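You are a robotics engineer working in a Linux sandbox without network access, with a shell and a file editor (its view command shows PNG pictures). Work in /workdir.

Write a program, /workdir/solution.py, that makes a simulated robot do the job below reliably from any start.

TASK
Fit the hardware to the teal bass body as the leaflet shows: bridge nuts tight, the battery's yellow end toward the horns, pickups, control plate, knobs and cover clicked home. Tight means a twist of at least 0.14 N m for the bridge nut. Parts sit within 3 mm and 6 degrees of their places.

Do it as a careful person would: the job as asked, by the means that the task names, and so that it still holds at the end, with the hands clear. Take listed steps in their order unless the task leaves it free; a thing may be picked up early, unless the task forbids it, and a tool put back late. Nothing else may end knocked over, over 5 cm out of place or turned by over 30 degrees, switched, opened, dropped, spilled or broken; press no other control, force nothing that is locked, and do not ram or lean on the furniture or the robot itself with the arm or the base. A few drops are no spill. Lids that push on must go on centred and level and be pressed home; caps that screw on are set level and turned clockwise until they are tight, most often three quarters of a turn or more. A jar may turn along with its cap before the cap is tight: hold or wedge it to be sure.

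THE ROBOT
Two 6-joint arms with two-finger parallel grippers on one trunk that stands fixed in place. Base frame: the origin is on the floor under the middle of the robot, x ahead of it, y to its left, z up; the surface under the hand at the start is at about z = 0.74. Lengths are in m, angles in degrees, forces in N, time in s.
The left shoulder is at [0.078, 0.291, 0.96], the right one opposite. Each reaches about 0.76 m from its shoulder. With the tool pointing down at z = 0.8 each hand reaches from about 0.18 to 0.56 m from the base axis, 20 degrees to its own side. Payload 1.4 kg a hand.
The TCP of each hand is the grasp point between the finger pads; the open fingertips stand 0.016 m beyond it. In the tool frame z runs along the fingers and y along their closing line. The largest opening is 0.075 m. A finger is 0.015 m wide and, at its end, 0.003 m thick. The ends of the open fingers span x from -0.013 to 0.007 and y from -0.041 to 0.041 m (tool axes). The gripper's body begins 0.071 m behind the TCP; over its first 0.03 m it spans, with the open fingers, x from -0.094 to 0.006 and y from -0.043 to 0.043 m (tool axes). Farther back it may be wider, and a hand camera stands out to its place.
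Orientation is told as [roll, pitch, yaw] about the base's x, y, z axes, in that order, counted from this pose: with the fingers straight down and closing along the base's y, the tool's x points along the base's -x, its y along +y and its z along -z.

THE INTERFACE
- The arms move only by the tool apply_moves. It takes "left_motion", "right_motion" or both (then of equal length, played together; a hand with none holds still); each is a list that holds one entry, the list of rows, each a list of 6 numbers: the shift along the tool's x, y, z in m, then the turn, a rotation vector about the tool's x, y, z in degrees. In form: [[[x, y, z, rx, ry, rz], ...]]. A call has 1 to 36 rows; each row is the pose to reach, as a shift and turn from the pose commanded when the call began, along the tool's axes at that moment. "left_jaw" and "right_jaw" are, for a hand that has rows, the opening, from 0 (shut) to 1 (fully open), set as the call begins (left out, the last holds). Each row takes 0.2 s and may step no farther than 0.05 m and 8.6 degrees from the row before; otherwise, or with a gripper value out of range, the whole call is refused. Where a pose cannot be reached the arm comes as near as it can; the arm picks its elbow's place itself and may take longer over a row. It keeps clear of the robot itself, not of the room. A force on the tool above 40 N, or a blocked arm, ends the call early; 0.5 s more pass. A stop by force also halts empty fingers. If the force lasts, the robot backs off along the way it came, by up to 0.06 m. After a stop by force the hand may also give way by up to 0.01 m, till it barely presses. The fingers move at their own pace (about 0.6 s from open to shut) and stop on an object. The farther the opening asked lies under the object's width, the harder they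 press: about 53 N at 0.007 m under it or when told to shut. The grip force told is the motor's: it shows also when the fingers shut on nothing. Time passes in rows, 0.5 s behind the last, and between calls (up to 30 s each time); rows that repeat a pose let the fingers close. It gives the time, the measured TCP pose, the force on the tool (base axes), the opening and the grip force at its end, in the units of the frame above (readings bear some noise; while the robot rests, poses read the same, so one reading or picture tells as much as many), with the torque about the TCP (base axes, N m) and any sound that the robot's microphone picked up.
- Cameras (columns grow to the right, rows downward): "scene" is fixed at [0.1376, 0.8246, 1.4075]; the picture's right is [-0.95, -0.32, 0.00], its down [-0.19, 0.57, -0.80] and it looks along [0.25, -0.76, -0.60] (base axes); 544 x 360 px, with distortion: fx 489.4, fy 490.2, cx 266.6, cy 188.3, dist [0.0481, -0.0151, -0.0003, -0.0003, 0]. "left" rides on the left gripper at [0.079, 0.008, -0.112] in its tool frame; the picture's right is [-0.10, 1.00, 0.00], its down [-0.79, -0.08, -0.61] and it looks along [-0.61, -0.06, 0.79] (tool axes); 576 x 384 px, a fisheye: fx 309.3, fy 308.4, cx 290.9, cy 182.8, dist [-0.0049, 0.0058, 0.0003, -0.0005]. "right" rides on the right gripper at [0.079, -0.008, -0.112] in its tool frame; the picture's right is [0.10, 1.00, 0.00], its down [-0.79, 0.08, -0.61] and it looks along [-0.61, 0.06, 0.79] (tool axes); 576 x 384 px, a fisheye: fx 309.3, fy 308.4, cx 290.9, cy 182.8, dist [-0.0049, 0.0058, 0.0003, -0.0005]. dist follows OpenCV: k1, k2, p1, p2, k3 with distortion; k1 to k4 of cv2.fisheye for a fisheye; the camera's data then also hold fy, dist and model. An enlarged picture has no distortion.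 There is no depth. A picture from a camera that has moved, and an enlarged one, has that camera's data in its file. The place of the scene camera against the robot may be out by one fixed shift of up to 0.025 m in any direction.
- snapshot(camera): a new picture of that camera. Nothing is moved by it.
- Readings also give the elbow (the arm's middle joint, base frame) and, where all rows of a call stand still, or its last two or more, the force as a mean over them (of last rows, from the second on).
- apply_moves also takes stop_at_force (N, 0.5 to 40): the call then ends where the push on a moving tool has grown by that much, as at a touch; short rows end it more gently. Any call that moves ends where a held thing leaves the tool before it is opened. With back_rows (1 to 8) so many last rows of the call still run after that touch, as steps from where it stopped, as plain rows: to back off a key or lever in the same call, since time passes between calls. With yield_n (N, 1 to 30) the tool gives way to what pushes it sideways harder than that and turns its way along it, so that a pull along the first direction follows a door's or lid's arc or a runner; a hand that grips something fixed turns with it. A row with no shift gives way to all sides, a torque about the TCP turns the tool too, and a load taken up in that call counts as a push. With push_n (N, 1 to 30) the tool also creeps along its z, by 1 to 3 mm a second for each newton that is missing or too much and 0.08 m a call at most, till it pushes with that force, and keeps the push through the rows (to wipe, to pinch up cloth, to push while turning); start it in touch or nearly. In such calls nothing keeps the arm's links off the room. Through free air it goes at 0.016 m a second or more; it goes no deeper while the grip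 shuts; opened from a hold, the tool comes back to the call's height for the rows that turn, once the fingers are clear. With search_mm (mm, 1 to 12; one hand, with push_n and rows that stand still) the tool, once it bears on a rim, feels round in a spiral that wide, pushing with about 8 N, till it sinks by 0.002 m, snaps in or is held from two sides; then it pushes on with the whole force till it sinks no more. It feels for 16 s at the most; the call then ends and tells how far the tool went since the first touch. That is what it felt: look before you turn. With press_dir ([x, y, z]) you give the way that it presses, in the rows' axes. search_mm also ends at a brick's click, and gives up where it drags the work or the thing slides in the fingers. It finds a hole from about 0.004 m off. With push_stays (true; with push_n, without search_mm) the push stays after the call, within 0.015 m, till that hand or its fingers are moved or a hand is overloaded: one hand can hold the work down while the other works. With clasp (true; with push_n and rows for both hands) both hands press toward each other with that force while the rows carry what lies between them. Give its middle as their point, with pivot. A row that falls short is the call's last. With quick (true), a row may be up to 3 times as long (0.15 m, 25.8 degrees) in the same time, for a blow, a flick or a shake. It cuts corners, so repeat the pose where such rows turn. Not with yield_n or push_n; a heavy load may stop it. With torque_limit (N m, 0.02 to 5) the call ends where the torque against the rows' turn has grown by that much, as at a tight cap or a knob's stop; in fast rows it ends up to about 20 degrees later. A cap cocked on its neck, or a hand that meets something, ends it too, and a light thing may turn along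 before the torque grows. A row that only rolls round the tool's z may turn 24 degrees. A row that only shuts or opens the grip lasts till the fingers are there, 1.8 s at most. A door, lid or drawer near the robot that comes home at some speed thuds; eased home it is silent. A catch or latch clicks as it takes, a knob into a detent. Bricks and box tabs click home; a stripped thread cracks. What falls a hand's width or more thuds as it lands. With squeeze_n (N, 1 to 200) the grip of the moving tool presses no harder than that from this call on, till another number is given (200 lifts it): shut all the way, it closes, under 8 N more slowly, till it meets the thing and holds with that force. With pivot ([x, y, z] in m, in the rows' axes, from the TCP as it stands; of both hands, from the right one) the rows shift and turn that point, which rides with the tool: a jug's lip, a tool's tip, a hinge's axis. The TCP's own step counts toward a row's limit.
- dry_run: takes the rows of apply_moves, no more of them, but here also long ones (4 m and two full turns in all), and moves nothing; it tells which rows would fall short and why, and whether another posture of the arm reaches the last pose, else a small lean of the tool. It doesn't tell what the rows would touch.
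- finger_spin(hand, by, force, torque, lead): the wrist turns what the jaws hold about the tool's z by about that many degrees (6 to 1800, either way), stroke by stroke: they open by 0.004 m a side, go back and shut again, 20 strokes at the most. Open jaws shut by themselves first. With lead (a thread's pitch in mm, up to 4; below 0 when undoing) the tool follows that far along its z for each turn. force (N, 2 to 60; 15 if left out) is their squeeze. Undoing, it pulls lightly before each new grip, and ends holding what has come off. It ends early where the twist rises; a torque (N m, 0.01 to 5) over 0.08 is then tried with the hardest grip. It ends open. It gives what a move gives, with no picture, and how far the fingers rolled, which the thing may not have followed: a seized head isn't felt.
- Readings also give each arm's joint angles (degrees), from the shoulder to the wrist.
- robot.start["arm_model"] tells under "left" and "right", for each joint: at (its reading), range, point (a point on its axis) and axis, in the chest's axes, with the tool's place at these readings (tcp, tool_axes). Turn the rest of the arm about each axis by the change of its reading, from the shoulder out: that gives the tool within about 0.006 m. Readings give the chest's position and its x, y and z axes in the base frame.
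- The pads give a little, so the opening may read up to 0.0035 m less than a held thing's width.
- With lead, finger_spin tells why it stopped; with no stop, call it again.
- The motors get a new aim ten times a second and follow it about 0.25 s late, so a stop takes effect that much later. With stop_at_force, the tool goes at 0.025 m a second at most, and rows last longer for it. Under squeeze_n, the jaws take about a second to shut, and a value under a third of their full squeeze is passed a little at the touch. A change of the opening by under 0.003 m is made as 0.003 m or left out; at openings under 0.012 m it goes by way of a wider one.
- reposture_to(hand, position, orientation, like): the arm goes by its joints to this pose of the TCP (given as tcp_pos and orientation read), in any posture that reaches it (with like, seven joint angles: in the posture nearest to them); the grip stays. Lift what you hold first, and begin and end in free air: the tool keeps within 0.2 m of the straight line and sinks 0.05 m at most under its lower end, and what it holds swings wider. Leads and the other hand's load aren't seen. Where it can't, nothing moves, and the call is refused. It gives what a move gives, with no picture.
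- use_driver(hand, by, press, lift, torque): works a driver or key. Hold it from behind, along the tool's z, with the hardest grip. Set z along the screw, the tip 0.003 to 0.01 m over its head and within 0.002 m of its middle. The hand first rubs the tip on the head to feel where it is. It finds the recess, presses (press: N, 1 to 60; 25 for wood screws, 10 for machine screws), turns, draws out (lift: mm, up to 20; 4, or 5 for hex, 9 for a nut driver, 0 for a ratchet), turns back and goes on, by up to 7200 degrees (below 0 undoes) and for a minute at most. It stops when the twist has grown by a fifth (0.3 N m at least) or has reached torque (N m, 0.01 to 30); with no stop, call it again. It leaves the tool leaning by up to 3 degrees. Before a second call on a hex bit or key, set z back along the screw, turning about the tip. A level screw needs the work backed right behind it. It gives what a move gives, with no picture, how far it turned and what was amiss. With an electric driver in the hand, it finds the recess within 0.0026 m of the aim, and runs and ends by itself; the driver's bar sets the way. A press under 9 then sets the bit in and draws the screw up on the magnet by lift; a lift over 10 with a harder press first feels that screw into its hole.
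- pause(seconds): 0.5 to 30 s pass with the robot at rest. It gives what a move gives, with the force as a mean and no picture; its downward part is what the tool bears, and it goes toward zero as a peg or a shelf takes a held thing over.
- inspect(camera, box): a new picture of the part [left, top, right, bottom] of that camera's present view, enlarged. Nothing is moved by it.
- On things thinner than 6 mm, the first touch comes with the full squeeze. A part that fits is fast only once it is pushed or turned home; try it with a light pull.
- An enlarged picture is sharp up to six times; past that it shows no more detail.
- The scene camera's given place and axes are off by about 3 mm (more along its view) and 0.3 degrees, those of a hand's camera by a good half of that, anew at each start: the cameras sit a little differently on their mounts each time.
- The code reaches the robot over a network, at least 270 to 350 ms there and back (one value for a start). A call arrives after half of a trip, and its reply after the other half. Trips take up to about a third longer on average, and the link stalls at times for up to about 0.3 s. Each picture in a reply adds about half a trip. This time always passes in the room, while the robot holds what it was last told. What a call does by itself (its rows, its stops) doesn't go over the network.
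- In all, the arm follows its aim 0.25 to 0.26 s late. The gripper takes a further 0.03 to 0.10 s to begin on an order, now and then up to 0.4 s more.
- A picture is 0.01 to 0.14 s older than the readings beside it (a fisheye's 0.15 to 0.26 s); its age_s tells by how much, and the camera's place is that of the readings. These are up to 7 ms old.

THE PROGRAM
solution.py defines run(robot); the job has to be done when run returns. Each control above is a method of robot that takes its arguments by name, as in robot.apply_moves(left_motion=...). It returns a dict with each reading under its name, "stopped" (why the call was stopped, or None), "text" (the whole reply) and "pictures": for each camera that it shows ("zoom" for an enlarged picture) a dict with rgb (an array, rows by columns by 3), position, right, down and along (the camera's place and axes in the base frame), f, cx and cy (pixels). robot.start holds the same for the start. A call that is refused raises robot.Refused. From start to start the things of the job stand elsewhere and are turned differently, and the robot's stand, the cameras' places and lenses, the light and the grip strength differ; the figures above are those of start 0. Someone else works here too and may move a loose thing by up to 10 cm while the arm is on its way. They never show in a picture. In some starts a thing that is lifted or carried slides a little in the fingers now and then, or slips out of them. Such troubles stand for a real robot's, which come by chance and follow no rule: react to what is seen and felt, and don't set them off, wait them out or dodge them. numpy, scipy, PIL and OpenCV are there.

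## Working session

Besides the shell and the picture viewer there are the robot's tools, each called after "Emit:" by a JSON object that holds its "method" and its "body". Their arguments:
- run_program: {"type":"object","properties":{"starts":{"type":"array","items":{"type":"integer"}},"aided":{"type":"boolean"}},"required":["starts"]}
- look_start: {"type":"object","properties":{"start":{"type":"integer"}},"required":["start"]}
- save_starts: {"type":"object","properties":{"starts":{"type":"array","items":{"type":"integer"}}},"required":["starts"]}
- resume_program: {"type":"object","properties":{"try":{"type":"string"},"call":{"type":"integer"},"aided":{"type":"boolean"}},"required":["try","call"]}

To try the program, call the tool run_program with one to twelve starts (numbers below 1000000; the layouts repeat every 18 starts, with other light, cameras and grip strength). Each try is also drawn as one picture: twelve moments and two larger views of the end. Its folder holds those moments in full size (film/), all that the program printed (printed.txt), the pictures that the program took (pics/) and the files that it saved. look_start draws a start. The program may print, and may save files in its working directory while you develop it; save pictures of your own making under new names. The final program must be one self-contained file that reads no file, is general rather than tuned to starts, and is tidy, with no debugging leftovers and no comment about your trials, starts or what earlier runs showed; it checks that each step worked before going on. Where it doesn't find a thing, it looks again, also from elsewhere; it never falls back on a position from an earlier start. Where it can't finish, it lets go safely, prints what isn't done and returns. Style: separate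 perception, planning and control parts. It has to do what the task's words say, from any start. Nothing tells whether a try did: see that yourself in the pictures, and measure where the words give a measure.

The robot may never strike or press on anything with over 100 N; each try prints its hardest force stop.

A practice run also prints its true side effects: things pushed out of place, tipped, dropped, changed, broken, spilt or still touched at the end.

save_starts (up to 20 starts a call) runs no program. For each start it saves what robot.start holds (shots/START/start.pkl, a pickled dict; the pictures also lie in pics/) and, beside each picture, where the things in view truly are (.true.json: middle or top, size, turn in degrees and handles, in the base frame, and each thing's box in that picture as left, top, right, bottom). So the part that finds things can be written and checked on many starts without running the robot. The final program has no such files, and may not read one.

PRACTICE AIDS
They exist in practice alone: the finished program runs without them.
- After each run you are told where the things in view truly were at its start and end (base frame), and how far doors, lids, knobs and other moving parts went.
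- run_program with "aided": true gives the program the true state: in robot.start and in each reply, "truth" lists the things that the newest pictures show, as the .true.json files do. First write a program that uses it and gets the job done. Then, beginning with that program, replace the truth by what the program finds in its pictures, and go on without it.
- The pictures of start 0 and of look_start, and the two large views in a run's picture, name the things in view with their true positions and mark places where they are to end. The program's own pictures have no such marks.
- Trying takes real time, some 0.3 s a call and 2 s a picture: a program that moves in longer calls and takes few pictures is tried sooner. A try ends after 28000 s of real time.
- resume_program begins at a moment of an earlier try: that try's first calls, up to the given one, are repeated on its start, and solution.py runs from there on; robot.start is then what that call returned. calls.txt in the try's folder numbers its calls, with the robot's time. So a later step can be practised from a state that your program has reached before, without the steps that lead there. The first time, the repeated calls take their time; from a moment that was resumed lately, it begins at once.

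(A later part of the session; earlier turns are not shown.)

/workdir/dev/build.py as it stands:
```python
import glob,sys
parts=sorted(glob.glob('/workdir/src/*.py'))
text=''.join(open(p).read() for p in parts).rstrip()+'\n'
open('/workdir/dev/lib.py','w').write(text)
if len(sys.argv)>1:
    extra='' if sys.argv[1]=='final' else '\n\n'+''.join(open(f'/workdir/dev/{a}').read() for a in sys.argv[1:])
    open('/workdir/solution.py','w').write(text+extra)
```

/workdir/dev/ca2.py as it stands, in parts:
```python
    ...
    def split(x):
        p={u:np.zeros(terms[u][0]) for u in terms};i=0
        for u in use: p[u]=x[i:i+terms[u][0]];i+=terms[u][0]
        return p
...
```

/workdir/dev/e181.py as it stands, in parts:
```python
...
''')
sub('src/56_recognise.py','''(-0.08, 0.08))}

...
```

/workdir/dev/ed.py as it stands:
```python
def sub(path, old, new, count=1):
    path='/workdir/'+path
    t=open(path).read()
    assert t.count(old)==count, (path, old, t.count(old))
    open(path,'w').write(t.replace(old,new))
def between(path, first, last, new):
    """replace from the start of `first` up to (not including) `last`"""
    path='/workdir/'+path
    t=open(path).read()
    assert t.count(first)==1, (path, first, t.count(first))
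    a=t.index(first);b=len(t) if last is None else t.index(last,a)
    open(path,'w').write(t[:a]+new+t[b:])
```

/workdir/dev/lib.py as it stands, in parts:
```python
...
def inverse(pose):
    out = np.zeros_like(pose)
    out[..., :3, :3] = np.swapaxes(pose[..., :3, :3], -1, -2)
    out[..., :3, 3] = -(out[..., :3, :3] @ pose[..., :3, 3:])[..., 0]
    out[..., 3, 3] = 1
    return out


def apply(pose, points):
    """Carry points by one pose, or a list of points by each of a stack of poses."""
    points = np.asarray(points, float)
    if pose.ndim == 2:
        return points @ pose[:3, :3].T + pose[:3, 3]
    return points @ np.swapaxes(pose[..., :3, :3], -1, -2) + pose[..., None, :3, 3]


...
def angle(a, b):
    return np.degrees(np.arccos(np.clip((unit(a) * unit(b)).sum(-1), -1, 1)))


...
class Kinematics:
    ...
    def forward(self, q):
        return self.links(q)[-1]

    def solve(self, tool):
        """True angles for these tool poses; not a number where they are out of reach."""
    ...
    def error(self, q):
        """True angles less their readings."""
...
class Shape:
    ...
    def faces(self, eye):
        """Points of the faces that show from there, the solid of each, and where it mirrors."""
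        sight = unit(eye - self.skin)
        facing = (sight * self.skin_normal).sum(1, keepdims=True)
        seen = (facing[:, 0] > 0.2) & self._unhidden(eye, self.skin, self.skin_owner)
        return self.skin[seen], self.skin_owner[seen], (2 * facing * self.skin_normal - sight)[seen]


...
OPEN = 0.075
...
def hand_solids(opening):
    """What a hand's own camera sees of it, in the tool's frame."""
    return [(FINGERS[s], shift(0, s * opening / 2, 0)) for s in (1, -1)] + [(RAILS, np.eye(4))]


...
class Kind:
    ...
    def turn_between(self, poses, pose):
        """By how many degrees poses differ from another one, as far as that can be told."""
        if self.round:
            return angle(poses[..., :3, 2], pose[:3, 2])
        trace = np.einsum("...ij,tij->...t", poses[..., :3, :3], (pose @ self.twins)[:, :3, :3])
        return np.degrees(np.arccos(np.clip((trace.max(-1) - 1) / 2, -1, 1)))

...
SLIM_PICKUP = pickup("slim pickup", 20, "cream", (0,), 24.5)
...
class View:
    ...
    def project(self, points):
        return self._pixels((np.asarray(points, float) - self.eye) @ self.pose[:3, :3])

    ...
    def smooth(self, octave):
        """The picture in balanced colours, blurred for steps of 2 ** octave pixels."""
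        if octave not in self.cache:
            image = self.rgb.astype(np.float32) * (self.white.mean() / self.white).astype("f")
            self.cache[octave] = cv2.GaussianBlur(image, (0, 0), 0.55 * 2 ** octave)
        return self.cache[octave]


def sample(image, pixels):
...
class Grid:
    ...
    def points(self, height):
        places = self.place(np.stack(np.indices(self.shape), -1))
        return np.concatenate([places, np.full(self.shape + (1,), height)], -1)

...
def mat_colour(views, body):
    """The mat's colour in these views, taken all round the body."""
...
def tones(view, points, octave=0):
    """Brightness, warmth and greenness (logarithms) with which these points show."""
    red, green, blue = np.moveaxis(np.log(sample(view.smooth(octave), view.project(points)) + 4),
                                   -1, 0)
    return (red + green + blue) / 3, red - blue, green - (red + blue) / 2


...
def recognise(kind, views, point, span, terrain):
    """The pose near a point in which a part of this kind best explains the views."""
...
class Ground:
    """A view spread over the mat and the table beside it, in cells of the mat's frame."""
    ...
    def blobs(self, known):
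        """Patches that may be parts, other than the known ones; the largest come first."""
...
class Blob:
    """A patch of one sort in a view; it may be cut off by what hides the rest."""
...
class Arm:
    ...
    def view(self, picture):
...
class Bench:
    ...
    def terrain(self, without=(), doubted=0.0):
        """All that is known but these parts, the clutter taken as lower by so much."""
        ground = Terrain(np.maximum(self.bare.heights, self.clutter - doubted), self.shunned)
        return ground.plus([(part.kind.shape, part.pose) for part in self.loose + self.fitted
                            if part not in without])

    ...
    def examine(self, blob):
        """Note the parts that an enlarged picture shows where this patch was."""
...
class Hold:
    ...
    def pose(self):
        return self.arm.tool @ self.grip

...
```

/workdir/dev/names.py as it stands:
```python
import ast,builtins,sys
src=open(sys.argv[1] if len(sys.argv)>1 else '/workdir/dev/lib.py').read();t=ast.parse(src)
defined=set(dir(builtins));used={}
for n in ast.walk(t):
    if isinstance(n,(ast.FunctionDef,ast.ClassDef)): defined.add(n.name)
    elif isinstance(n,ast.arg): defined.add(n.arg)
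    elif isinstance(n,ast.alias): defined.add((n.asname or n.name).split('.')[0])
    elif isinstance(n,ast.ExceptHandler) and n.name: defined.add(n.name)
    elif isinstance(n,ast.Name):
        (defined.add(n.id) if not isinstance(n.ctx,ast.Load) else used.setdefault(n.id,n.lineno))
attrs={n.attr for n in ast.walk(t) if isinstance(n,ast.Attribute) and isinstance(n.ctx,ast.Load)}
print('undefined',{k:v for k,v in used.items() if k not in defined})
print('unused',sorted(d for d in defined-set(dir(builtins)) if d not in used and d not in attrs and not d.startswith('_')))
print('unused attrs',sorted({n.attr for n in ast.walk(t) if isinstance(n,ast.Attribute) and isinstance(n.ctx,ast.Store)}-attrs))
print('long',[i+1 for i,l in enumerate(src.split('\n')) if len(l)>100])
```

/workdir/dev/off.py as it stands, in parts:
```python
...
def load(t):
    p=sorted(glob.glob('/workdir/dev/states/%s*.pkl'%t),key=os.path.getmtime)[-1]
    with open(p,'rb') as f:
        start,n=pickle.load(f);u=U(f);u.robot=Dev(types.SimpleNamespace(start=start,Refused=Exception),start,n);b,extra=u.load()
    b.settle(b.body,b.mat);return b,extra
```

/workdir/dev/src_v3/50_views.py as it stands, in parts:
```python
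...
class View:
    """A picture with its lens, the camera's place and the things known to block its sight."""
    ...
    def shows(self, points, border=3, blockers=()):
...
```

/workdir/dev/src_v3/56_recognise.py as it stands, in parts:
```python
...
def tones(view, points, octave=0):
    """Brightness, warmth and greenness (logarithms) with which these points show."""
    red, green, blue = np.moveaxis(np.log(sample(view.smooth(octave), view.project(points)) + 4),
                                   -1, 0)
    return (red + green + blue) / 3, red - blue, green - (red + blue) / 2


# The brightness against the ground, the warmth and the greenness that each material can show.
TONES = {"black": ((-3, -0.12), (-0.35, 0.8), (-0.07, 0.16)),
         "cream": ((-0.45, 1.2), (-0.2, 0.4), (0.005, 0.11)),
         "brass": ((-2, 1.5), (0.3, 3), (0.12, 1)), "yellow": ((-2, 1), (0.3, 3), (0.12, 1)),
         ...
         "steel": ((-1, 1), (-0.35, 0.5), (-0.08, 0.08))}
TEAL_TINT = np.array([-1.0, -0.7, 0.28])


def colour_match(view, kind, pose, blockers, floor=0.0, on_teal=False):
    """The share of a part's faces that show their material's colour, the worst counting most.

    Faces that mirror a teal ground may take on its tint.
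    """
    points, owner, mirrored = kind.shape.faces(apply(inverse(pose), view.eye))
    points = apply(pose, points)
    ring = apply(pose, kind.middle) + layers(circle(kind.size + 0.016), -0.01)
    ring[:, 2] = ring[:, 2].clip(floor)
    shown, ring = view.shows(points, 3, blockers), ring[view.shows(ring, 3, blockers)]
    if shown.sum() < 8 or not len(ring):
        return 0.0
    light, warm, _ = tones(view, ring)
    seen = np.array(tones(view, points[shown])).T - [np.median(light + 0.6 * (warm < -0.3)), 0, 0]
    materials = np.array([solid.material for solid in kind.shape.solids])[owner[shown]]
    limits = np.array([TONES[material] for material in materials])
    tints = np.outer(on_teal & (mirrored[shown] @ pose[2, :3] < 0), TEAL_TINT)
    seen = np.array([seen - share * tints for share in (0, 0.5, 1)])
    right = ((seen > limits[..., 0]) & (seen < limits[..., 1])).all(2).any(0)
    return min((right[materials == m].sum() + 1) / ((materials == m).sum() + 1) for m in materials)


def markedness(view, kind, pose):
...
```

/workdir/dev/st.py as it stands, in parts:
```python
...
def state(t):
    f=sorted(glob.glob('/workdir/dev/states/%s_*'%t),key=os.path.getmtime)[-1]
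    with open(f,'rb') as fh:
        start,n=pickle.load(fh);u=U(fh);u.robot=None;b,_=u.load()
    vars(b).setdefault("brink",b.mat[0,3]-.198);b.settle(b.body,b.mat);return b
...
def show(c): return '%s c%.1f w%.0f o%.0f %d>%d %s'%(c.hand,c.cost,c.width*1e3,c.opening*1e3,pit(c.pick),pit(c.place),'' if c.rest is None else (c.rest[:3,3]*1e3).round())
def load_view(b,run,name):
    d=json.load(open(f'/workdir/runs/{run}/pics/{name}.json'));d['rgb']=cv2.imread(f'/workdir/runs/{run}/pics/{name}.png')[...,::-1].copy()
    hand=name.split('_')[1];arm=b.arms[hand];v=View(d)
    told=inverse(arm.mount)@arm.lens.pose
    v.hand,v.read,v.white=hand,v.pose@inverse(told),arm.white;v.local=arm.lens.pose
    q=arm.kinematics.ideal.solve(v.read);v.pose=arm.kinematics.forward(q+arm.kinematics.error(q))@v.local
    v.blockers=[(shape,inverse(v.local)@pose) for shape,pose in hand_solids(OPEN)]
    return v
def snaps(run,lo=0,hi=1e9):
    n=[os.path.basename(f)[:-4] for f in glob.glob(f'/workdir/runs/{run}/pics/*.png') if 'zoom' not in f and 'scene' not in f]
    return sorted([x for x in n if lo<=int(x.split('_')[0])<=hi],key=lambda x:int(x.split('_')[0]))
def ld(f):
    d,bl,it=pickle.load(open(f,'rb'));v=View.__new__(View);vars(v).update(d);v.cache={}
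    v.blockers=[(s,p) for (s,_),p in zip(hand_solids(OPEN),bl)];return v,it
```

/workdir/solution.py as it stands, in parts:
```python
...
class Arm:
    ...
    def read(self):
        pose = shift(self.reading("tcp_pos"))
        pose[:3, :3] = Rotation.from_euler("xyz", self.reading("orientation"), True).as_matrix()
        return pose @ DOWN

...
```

```bash
cd /workdir; export OMP_NUM_THREADS=1; cat > dev/sl1.py <<'E'
from st import *
run='062_start173';b=state('123.3');arm=b.arms['right']
def zoom(name,hand='right'):
    d=json.load(open(f'/workdir/runs/{run}/pics/{name}.json'));d['rgb']=cv2.imread(f'/workdir/runs/{run}/pics/{name}.png')[...,::-1].copy()
    arm=b.arms[hand];v=View(d);told=inverse(arm.mount)@arm.lens.pose
    v.hand,v.read,v.white=hand,v.pose@inverse(told),arm.white;v.local=arm.lens.pose
    q=arm.kinematics.ideal.solve(v.read);v.pose=arm.kinematics.forward(q+arm.kinematics.error(q))@v.local
    v.blockers=[(shape,inverse(v.local)@pose) for shape,pose in hand_solids(OPEN)];return v
print('white137',arm.white)
vs=[load_view(b,run,n) for n in snaps(run,42,64)];arm.white=mat_colour(vs,b.body);print('white',arm.white)
c=np.array([.382,-.442,.762]);T=b.terrain([],1)
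if __name__=='__main__':
  for f in sorted(glob.glob(f'/workdir/runs/{run}/pics/*zoom.png')):
    n=os.path.basename(f)[:-4]
    if int(n[:3])<90: continue
    try: v=zoom(n)
    except Exception as e: continue
    if not np.isfinite(v.pose).all() or not v.shows(c[None],80)[0] or np.linalg.norm(v.eye-c)>.3: continue
    g=Ground(v,b.mat,b.body,b.brink);ps=[p for p in g.blobs([]) if np.linalg.norm(p.point-c)<.06]
    r=recognise(SLIM_PICKUP,[v],c,.015,T)
    light,warm,green=tones(v,apply(r.poses[0],SLIM_PICKUP.shape.faces(apply(inverse(r.poses[0]),v.eye))[0]))
    print(n,'sup %.2f col %.2f ev %.2f'%(r.support,r.colour,r.evidence/SLIM_PICKUP.size),(apply(r.pose,SLIM_PICKUP.middle)*1e3).round(),np.percentile([light,warm,green],[20,50,80],axis=1).T.round(2).tolist(),[(p.sort,int(p.length*1e3),(p.point[:2]*1e3).round().tolist()) for p in ps],flush=True)
E
python3 dev/sl1.py; grep -n "def balance" -A22 src/50_views.py
```

```text
white137 [158. 147. 128.]
white [175. 161. 131.]
85:    def balance(self, white):
86-        self.white, self.cache = white, {}
87-
88-    def smooth(self, octave):
89-        """The picture in balanced colours, blurred for steps of 2 ** octave pixels."""
90-        if octave not in self.cache:
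91-            image = self.rgb.astype(np.float32) * (self.white.mean() / self.white).astype("f")
92-            self.cache[octave] = cv2.GaussianBlur(image, (0, 0), 0.55 * 2 ** octave)
93-        return self.cache[octave]
94-
95-
96-def sample(image, pixels):
97-    flat = np.asarray(pixels, np.float32).reshape(-1, 2)
98-    count = len(flat)
99-    flat = np.vstack([flat, np.zeros((256 - count % 256, 2), np.float32)]).reshape(-1, 256, 2)
100-    values = cv2.remap(image, flat, None, cv2.INTER_LINEAR, borderMode=cv2.BORDER_REPLICATE)
101-    return values.reshape((-1,) + image.shape[2:])[:count].reshape(
102-        np.shape(pixels)[:-1] + image.shape[2:])
103-
104-
105-@dataclass
106-class Match:
107-    """Edges of a picture found across the edges of a shape: three for each sample."""
```

```bash
cd /workdir; export OMP_NUM_THREADS=1; cat > dev/sl2.py <<'E'
from sl1 import *
v=zoom('098_zoom');print(v.size,v.eye,v.project(c),v.shows(c[None],80),np.linalg.norm(v.eye-c))
E
python3 dev/sl2.py
```

```text
white137 [158. 147. 128.]
white [175. 161. 131.]
[576 576] [ 0.31 -0.37  0.97] [305.47 320.87] [ True] 0.23431736351811508
```

```bash
cd /workdir; export OMP_NUM_THREADS=1; sed -i "s/^if __name__=='__main__':/if sys.argv[0].endswith('sl1.py'):/" dev/sl1.py; python3 dev/sl1.py
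```

```text
white137 [158. 147. 128.]
white [175. 161. 131.]
098_zoom sup 0.77 col 0.22 ev 0.54 [ 390. -449.  751.] [[5.49, 5.5, 5.51], [-0.2, -0.18, -0.15], [-0.01, -0.01, 0.01]] [('pale', 113, [381.0, -446.0]), ('broken', 113, [380.0, -446.0])]
237_zoom sup 0.76 col 0.39 ev 0.80 [ 383. -443.  762.] [[5.09, 5.55, 5.56], [-0.27, -0.25, -0.0], [-0.05, -0.04, 0.02]] [('broken', 115, [377.0, -449.0]), ('pale', 109, [379.0, -444.0])]
369_zoom sup 0.64 col 0.05 ev 0.28 [ 386. -447.  766.] [[5.56, 5.56, 5.56], [-0.29, -0.28, -0.28], [-0.06, -0.06, -0.06]] [('broken', 118, [377.0, -449.0]), ('pale', 115, [382.0, -446.0])]
510_zoom sup 0.76 col 0.41 ev 0.46 [ 383. -454.  753.] [[5.52, 5.52, 5.53], [-0.17, -0.16, -0.14], [-0.01, 0.0, 0.01]] [('broken', 113, [380.0, -447.0]), ('pale', 113, [380.0, -447.0])]
513_zoom sup 0.84 col 0.34 ev 0.69 [ 383. -444.  762.] [[5.27, 5.48, 5.49], [-0.18, -0.17, 0.0], [-0.0, 0.0, 0.01]] [('pale', 104, [378.0, -441.0]), ('broken', 104, [378.0, -441.0])]
```

```bash
cd /workdir; export OMP_NUM_THREADS=1; cat > dev/e182.py <<'E'
from ed import *
sub('src/56_recognise.py','''    """Brightness, warmth and greenness (logarithms) with which these points show."""
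    red, green, blue = np.moveaxis(np.log(sample(view.smooth(octave), view.project(points)) + 4),
                                   -1, 0)
''','''    """Brightness, warmth and greenness (logarithms) with which these points show.

    An overexposed channel is taken to be as bright as the brightest.
    """
    colour = sample(view.smooth(octave), view.project(points))
    colour = np.where(colour * view.white > OVEREXPOSED * view.white.mean(),
                      colour.max(-1, keepdims=True), colour)
    red, green, blue = np.moveaxis(np.log(colour + 4), -1, 0)
''')
sub('src/56_recognise.py','''TEAL_TINT = np.array([-1.0, -0.7, 0.28])
''','''TEAL_TINT, OVEREXPOSED = np.array([-1.0, -0.7, 0.28]), 243
''')
sub('src/56_recognise.py','''.all(2).any(0)
''','''.all(2).any(0)
    brightest = sample(view.rgb, view.project(points[shown])).max(1)
    right |= (materials == "cream") & (brightest > OVEREXPOSED)
''')
E
cd dev; PYTHONPATH=.:$PYTHONPATH python3 e182.py; cd ..; python3 dev/build.py; python3 dev/names.py; python3 dev/sl1.py; grep -l "not between" runs/*/printed.txt runs/*/log.txt | xargs grep -c "not between"; grep -n "tones(\|\.smooth(\|\.rgb" src/*.py | cut -c1-150
```

```text
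undefined {}
unused []
unused attrs []
long []
white137 [158. 147. 128.]
white [175. 161. 131.]
098_zoom sup 0.77 col 1.00 ev 1.05 [ 390. -449.  751.] [[5.55, 5.6, 5.62], [0.0, 0.0, 0.0], [0.0, 0.0, 0.0]] [('pale', 113, [381.0, -446.0]), ('broken', 113, [381.0, -446.0])]
237_zoom sup 0.76 col 0.98 ev 1.17 [ 383. -443.  762.] [[5.09, 5.69, 5.71], [0.0, 0.0, 0.0], [0.0, 0.0, 0.02]] [('pale', 109, [379.0, -444.0]), ('broken', 109, [375.0, -446.0])]
369_zoom sup 0.77 col 1.00 ev 1.15 [ 383. -443.  762.] [[5.71, 5.72, 5.73], [0.0, 0.0, 0.0], [0.0, 0.0, 0.0]] [('broken', 118, [383.0, -447.0]), ('pale', 115, [381.0, -446.0])]
510_zoom sup 0.76 col 1.00 ev 0.65 [ 383. -454.  753.] [[5.58, 5.6, 5.61], [0.0, 0.0, 0.0], [0.0, 0.0, 0.0]] [('broken', 113, [380.0, -447.0]), ('pale', 113, [380.0, -447.0])]
513_zoom sup 0.84 col 0.99 ev 1.08 [ 383. -444.  762.] [[5.27, 5.57, 5.58], [0.0, 0.0, 0.01], [0.0, 0.0, 0.0]] [('pale', 104, [378.0, -441.0]), ('broken', 104, [378.0, -441.0])]
runs/047_start78/printed.txt:1
runs/057_start138/printed.txt:1
runs/062_start168/printed.txt:1
runs/062_start170/printed.txt:2
runs/047_start78/log.txt:2
runs/057_start138/log.txt:2
src/50_views.py:9:        self.rgb = np.asarray(picture["rgb"])
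src/50_views.py:10:        self.size = np.array(self.rgb.shape[1::-1])
src/50_views.py:91:            image = self.rgb.astype(np.float32) * (self.white.mean() / self.white).astype("f")
src/50_views.py:143:    profile = sample(view.smooth(octave), pixels[:, None, None] + steps[:, None, None]
src/54_body.py:70:    red, green, blue = np.moveaxis(view.smooth(0) + 8, -1, 0)
src/54_body.py:123:    colours = np.vstack([sample(view.rgb, view.project(ring[view.shows(ring, 3, blockers)]))
src/54_body.py:132:    red, green, blue = np.log(np.moveaxis(view.smooth(0), -1, 0) + 4)
src/54_body.py:166:        light = np.log(sample(view.smooth(0), view.project(points)) + 4).mean(2)
src/56_recognise.py:17:        image = sample(view.smooth(octave), pixels)
src/56_recognise.py:135:def tones(view, points, octave=0):
src/56_recognise.py:140:    colour = sample(view.smooth(octave), view.project(points))
src/56_recognise.py:169:    light, warm, _ = tones(view, ring)
src/56_recognise.py:170:    seen = np.array(tones(view, points[shown])).T - [np.median(light + 0.6 * (warm < -0.3)), 0, 0]
src/56_recognise.py:176:    brightest = sample(view.rgb, view.project(points[shown])).max(1)
src/56_recognise.py:195:    patch = np.log(sample(view.smooth(0), view.project(apply(pose, grid))) + 10)
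src/57_spot.py:22:    mask = np.zeros(view.rgb.shape[:2], np.uint8)
src/57_spot.py:60:        covered = np.zeros(view.rgb.shape[:2], np.uint8)
src/57_spot.py:81:        light, warm, green = tones(self.view, self.points, octave)
src/57_spot.py:157:        self.yellow, self.blue = coloured(*tones(view, self.points)[1:])
```

```bash
cd /workdir; for r in 047_start78 057_start138; do grep -B9 -A10 "TROUBLE.*not between" runs/$r/log.txt | cut -c1-170; echo; done; cat > dev/ov.py <<'E'
import glob,cv2,numpy as np,os
for r in sorted(glob.glob('/workdir/runs/0[56]*_start*')):
    out=[]
    for h in('left','right'):
        fs=sorted(glob.glob(r+'/pics/0[0-6]?_%s.png'%h))[2:8]
        if len(fs)<4: continue
        im=np.concatenate([cv2.imread(f)[20:250:4,::4,::-1].reshape(-1,3) for f in fs]).astype(float)
        out.append('%s med %s clip %.1f%%'%(h[0],np.median(im,0).astype(int),100*(im.max(1)>243).mean()))
    if out: print(os.path.basename(r),*out)
E
python3 dev/ov.py | awk 'NR%1==0' | cut -c1-110 | tail -58
```

```text
  study [309|670] bridge nut (458 370 759) T1 s0.74 n 2 sup 0.70 col 1.00 sure 9.0
  plan [309|676] left  c1.8 r1.5 w24 o35 -9>-7 
  sight (0.3 3.0 0.3) 0.4 deg sup 0.70
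  held (0.3 -0.8 -0.6 -0.0 2.9 0.0) 0.74 w22.3
   aim off (3.4 3.0 9.2 0.6 0.4 -0.0) held (0.2 -0.6 0.8 -0.1 -0.2 0.1) 0.69 seat (-0.0 0.1 0.1) 0.73 0.80
   aim off (-1.8 -0.4 6.4 -0.3 -0.1 0.0) held (0.0 -0.1 -0.1 -0.1 -0.1 0.0) 0.70 seat (1.4 0.8 0.1) 0.71 0.79
   aim off (-0.5 -0.3 -5.2 1.2 -1.3 0.0) held (-0.3 -0.5 -0.4 -0.1 2.0 0.0) 0.77 seat (0.4 1.0 -0.3) 0.74 0.82
   bear 4 (-1.0 -0.1 -1.8) 0.3 deg F (-1 2 3)
  measure [337|707] 6.7 col 0.89 [([0.276, -0.076, 0.816], 0)]
  TROUBLE [345|715] the bridge nut is not between the fingers
Trying again: the bridge nut is not between the fingers.
== bridge nut 1
  measure [354|723] 7.3 col 0.86 [([0.275, -0.076, 0.816], 0)]
   ! [447|844] stopped in row 6 (left hand): the torque grew by the amount asked; the []
   wring [450|846] 0.35 before -0.02 turned 3
  measure [455|849] 1.6 col 0.82 [([0.276, -0.076, 0.81], 0)]
CHECKPOINT bridge nut call 456 t 1156.9
== bridge nut 0
  study [465|862] bridge nut (188 379 751) T51 s0.69 n 3 sup 0.68 col 0.99 sure 9.0
  plan [465|871] left  c9.2 r2.6 w24 o35 8>-30 rest (416 51 804)

  sight (1.2 -0.8 0.2) 0.2 deg sup 0.70
  held (1.2 0.4 3.2 0.2 -1.5 -0.1) 0.69 w21.3
   aim off (-3.9 -0.7 10.8 -0.2 0.1 0.0) z 847.1 held (-0.0 -0.1 0.8 -0.0 -0.0 -0.0) 0.75 seat (2.2 0.2 -0.3) 0.60 0.67
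   aim off (0.5 -1.8 7.3 0.1 -0.0 -0.0) z 843.0 held (0.1 -0.4 0.1 0.1 0.0 -0.1) 0.75 seat (0.5 0.4 -1.0) 0.55 0.64
   aim off (4.9 -1.4 -2.4 -0.2 0.4 -0.0) z 831.4 held (0.2 -0.0 -0.9 0.1 -0.2 -0.0) 0.67 seat (0.5 0.3 -2.0) 0.59 0.68
   gauge bias (1.3 0.1 -2.3) z 831.4
   aim off (-0.9 -0.6 -4.3 -0.6 0.4 0.0) z 827.4 held (0.1 0.0 0.3 -0.2 -0.4 -0.0) 0.70 seat (0.6 -0.7 -1.9) 0.55 0.65
   bear 4 (0.0 0.4 -0.6) 0.3 deg F (-1 0 5)
  measure [655|1867] 7.6 col 0.91 [([0.5, 0.16, 0.816], 0)]
  TROUBLE [729|2054] the bridge nut is not between the fingers
Trying again: the bridge nut is not between the fingers.
== bridge nut 1
  measure [738|2065] 3.5 col 0.91 [([0.5, 0.16, 0.811], 0)]
   ! [764|2136] stopped in row 4 (left hand): the torque grew by the amount asked; the []
   wring [767|2141] 0.39 before -0.03 turned 2
  measure [772|2148] 2.1 col 0.96 [([0.501, 0.16, 0.81], 0)]
  measure [774|2152] 1.3 col 0.89 [([0.501, 0.16, 0.81], 0)]
CHECKPOINT bridge nut call 775 t 1880.4
== saddle 0
  study [784|2184] saddle (429 401 762) T0 s1.00 n 3 sup 0.62 col 0.97 sure 3.5

051_start128 l med [100 112  90] clip 0.1% r med [ 90 112  92] clip 0.2%
051_start129 l med [106 130 111] clip 1.7% r med [80 98 83] clip 0.2%
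051_start130 l med [ 99 113  88] clip 0.2% r med [ 90 104  82] clip 0.1%
051_start131 l med [109 122 103] clip 1.0% r med [ 95 106  88] clip 0.4%
052_start132 l med [101 117  90] clip 0.6% r med [ 95 117  93] clip 0.4%
052_start133 l med [ 99 113  88] clip 0.8% r med [ 83 105  83] clip 0.1%
052_start134 l med [121 133 106] clip 1.5% r med [110 139 111] clip 4.1%
052_start135 l med [117 128 102] clip 1.1% r med [ 96 102  81] clip 0.2%
052_start136 l med [103 115  91] clip 1.2% r med [81 97 75] clip 0.2%
052_start137 l med [118 151 134] clip 5.4% r med [118 136 120] clip 0.1%
053_start138 l med [ 97 122 101] clip 0.1% r med [79 95 73] clip 0.1%
053_start139 l med [109 136 119] clip 1.2% r med [111 124 103] clip 1.0%
053_start140 l med [109 123  98] clip 1.2% r med [ 75 104  85] clip 0.3%
053_start141 l med [123 137 109] clip 1.4% r med [118 129  98] clip 2.4%
053_start142 l med [ 88 109  93] clip 0.3% r med [ 78 101  85] clip 0.2%
053_start143 l med [102 121 100] clip 0.9% r med [ 75 100  81] clip 0.1%
053_start144 l med [108 148 121] clip 7.9% r med [ 93 114  91] clip 0.3%
053_start145 l med [101 127  96] clip 2.7% r med [ 99 132 102] clip 1.1%
053_start146 l med [113 140 124] clip 3.6% r med [ 82 113  99] clip 0.1%
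053_start147 l med [113 139 112] clip 4.9% r med [100 126 105] clip 0.6%
053_start148 l med [110 135 111] clip 1.0% r med [102 123 101] clip 1.7%
053_start149 l med [101 122 100] clip 0.2% r med [ 84 105  82] clip 0.1%
054_start150 l med [ 92 111  88] clip 0.5% r med [ 81 101  81] clip 0.1%
054_start151 l med [ 83 111  96] clip 0.1% r med [66 87 75] clip 0.0%
054_start152 l med [126 139 106] clip 6.2% r med [ 94 125 100] clip 0.0%
054_start153 l med [102 118  97] clip 0.2% r med [76 94 76] clip 0.0%
054_start154 l med [114 131 104] clip 1.8% r med [ 91 108  84] clip 0.0%
054_start155 l med [142 159 128] clip 15.5% r med [144 160 132] clip 9.0%
054_start156 l med [130 149 120] clip 3.6% r med [ 90 117  97] clip 0.2%
054_start157 l med [128 145 117] clip 2.6% r med [140 148 119] clip 6.3%
054_start158 l med [127 145 117] clip 3.2% r med [100 116  95] clip 0.1%
054_start159 l med [ 96 113  97] clip 0.3% r med [77 96 82] clip 0.0%
054_start160 l med [105 125 100] clip 0.7% r med [ 88 111  92] clip 0.3%
054_start161 l med [112 131 105] clip 0.9% r med [ 84 109  85] clip 0.0%
057_start126 l med [ 92 121  97] clip 0.3% r med [88 99 75] clip 0.2%
057_start127 l med [101 119  96] clip 1.6% r med [ 95 121  96] clip 0.7%
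057_start128 l med [ 99 111  89] clip 0.1% r med [ 84 109  90] clip 0.2%
057_start129 l med [104 128 110] clip 1.1% r med [80 98 84] clip 0.2%
057_start131 l med [110 123 104] clip 1.1% r med [ 97 107  89] clip 0.4%
057_start132 l med [ 99 115  87] clip 0.7% r med [ 93 116  91] clip 0.4%
057_start133 l med [ 99 113  88] clip 0.8% r med [ 92 107  84] clip 0.3%
057_start134 l med [127 132 104] clip 2.3% r med [110 139 111] clip 4.0%
057_start137 l med [114 148 130] clip 5.3% r med [119 136 120] clip 0.1%
057_start138 l med [ 97 121 101] clip 0.1% r med [79 95 73] clip 0.1%
057_start140 l med [109 124  99] clip 1.3% r med [ 76 105  85] clip 0.3%
057_start141 l med [123 137 110] clip 1.4% r med [118 129  98] clip 2.4%
062_start162 l med [ 98 108  86] clip 0.2% r med [72 88 72] clip 0.1%
062_start163 l med [113 129 105] clip 1.8% r med [ 91 118  97] clip 0.2%
062_start164 l med [113 125  96] clip 0.6% r med [76 95 71] clip 0.1%
062_start165 l med [ 92 103  84] clip 0.0% r med [ 79 103  89] clip 0.2%
062_start166 l med [ 89 110  88] clip 0.1% r med [ 97 114  89] clip 0.3%
062_start167 l med [114 139 108] clip 1.9% r med [ 92 110  86] clip 0.0%
062_start168 l med [ 94 111  85] clip 0.2% r med [ 88 102  79] clip 0.2%
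062_start169 l med [ 98 118  96] clip 0.4% r med [ 99 123  99] clip 0.4%
062_start170 l med [109 124 101] clip 0.3% r med [113 134 110] clip 2.9%
062_start171 l med [103 127 105] clip 0.3% r med [121 130  96] clip 6.0%
062_start172 l med [125 153 141] clip 3.2% r med [ 89 125 105] clip 0.3%
062_start173 l med [128 145 117] clip 1.6% r med [129 149 123] clip 2.8%
```

```bash
cd /workdir; export OMP_NUM_THREADS=1; cat > dev/ex10.py <<'E'
from st import *
import re,time,types
target=float(sys.argv[1])
for run in sys.argv[2:]:
    fs=sorted(glob.glob(f'/workdir/runs/{run}/v_*_ex.pkl'));k=0;b=None;t0=time.time()
    for l in open(f'/workdir/runs/{run}/log.txt'):
        if l.startswith('CHECKPOINT set_up'): b=state(l.split()[-1])
        if l.startswith('CHECKPOINT inventory'): ref=state(l.split()[-1]).loose;break
        m=re.match(r'  exam (\w+) \((\S+) (\S+) (\S+)\) (\d+) (.*)',l)
        if m:
            f=fs[k];k+=1
            if m[6]=='[]': continue
            v,_=ld(f);g=target/v.white.mean()*np.array([1.04,1,.93]);v.rgb=np.clip(v.rgb*g,0,255).astype(np.uint8);v.white=v.white*g
            b.look_at=lambda *a,**k:types.SimpleNamespace(enlarge=lambda *a:v)
            b.examine(Blob(m[1],np.array([float(m[i]) for i in(2,3,4)])/1e3,int(m[5])/1e3,False))
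    out=[]
    for p in ref:
        q=[x for x in b.loose if x.kind is p.kind and np.linalg.norm(x.centre-p.centre)<.02]
        if not q: out.append('MISS %s %s s%.2f'%(p.kind.name,(p.centre*1e3).round(),p.support))
        elif p.kind.turn_between(q[0].pose,p.pose)>15: out.append('turn %s T%d>T%d'%(p.kind.name,angle(p.pose[:3,2],Z),angle(q[0].pose[:3,2],Z)))
    print(run[-3:],target,len(ref),len(b.loose),out,'%.0fs'%(time.time()-t0),flush=True)
E
(timeout 280 python3 dev/ex10.py 175 057_start126 057_start128 057_start132 057_start134 057_start129 057_start133 > /tmp/e1.txt 2>&1 &) ; timeout 280 python3 dev/ex10.py 175 057_start141 057_start127 057_start131 057_start137 057_start138 057_start140 > /tmp/e2.txt 2>&1; sleep 2; cat /tmp/e1.txt /tmp/e2.txt | cut -c1-250
```

```text
126 175.0 14 14 [] 83s
128 175.0 14 14 [] 66s
132 175.0 15 14 ['MISS control plate [ 397. -249.  772.] s0.54', 'turn saddle T89>T90'] 60s
134 175.0 14 14 ['turn slim pickup T89>T91', 'MISS control plate [ 435. -430.  770.] s0.54', 'turn bridge T178>T0'] 48s
141 175.0 15 15 ['turn slim pickup T89>T90'] 53s
127 175.0 14 14 ['turn slim pickup T90>T89'] 75s
131 175.0 15 14 ['MISS knob [ 421. -443.  750.] s0.57'] 56s
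```

```bash
cd /workdir; python3 dev/build.py final; cp solution.py dev/final_v4.py; python3 dev/names.py; diff dev/final_v3.py dev/final_v4.py; wc solution.py; python3 -c "import ast;ast.parse(open('solution.py').read())"
```

```text
undefined {}
unused []
unused attrs []
long []
1298,1300c1298,1305
<     """Brightness, warmth and greenness (logarithms) with which these points show."""
<     red, green, blue = np.moveaxis(np.log(sample(view.smooth(octave), view.project(points)) + 4),
<                                    -1, 0)
---
>     """Brightness, warmth and greenness (logarithms) with which these points show.
> 
>     An overexposed channel is taken to be as bright as the brightest.
>     """
>     colour = sample(view.smooth(octave), view.project(points))
>     colour = np.where(colour * view.white > OVEREXPOSED * view.white.mean(),
>                       colour.max(-1, keepdims=True), colour)
>     red, green, blue = np.moveaxis(np.log(colour + 4), -1, 0)
1311c1316
< TEAL_TINT = np.array([-1.0, -0.7, 0.28])
---
> TEAL_TINT, OVEREXPOSED = np.array([-1.0, -0.7, 0.28]), 243
1332a1338,1339
>     brightest = sample(view.rgb, view.project(points[shown])).max(1)
>     right |= (materials == "cream") & (brightest > OVEREXPOSED)
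  3549  20623 174427 solution.py
```

```bash
cd /workdir; ls; ls dev/src* | head -60
```

```text
__pycache__
dev
pics
runs
shots
solution.py
src
start0
dev/src_053:
00_head.py
10_geometry.py
20_arm.py
30_shapes.py
40_models.py
44_parts.py
50_views.py
54_body.py
56_recognise.py
57_spot.py
60_terrain.py
64_grasps.py
70_control.py
76_bench.py
80_handling.py
90_job.py

dev/src_054:
00_head.py
10_geometry.py
20_arm.py
30_shapes.py
40_models.py
44_parts.py
50_views.py
54_body.py
56_recognise.py
57_spot.py
60_terrain.py
64_grasps.py
70_control.py
76_bench.py
80_handling.py
90_job.py

dev/src_v3:
00_head.py
10_geometry.py
20_arm.py
30_shapes.py
40_models.py
44_parts.py
50_views.py
54_body.py
56_recognise.py
57_spot.py
60_terrain.py
64_grasps.py
70_control.py
76_bench.py
80_handling.py
90_job.py
```

```bash
cd /workdir; cp -r src dev/src_v4; cmp solution.py dev/final_v4.py && echo same
```

```text
same
```

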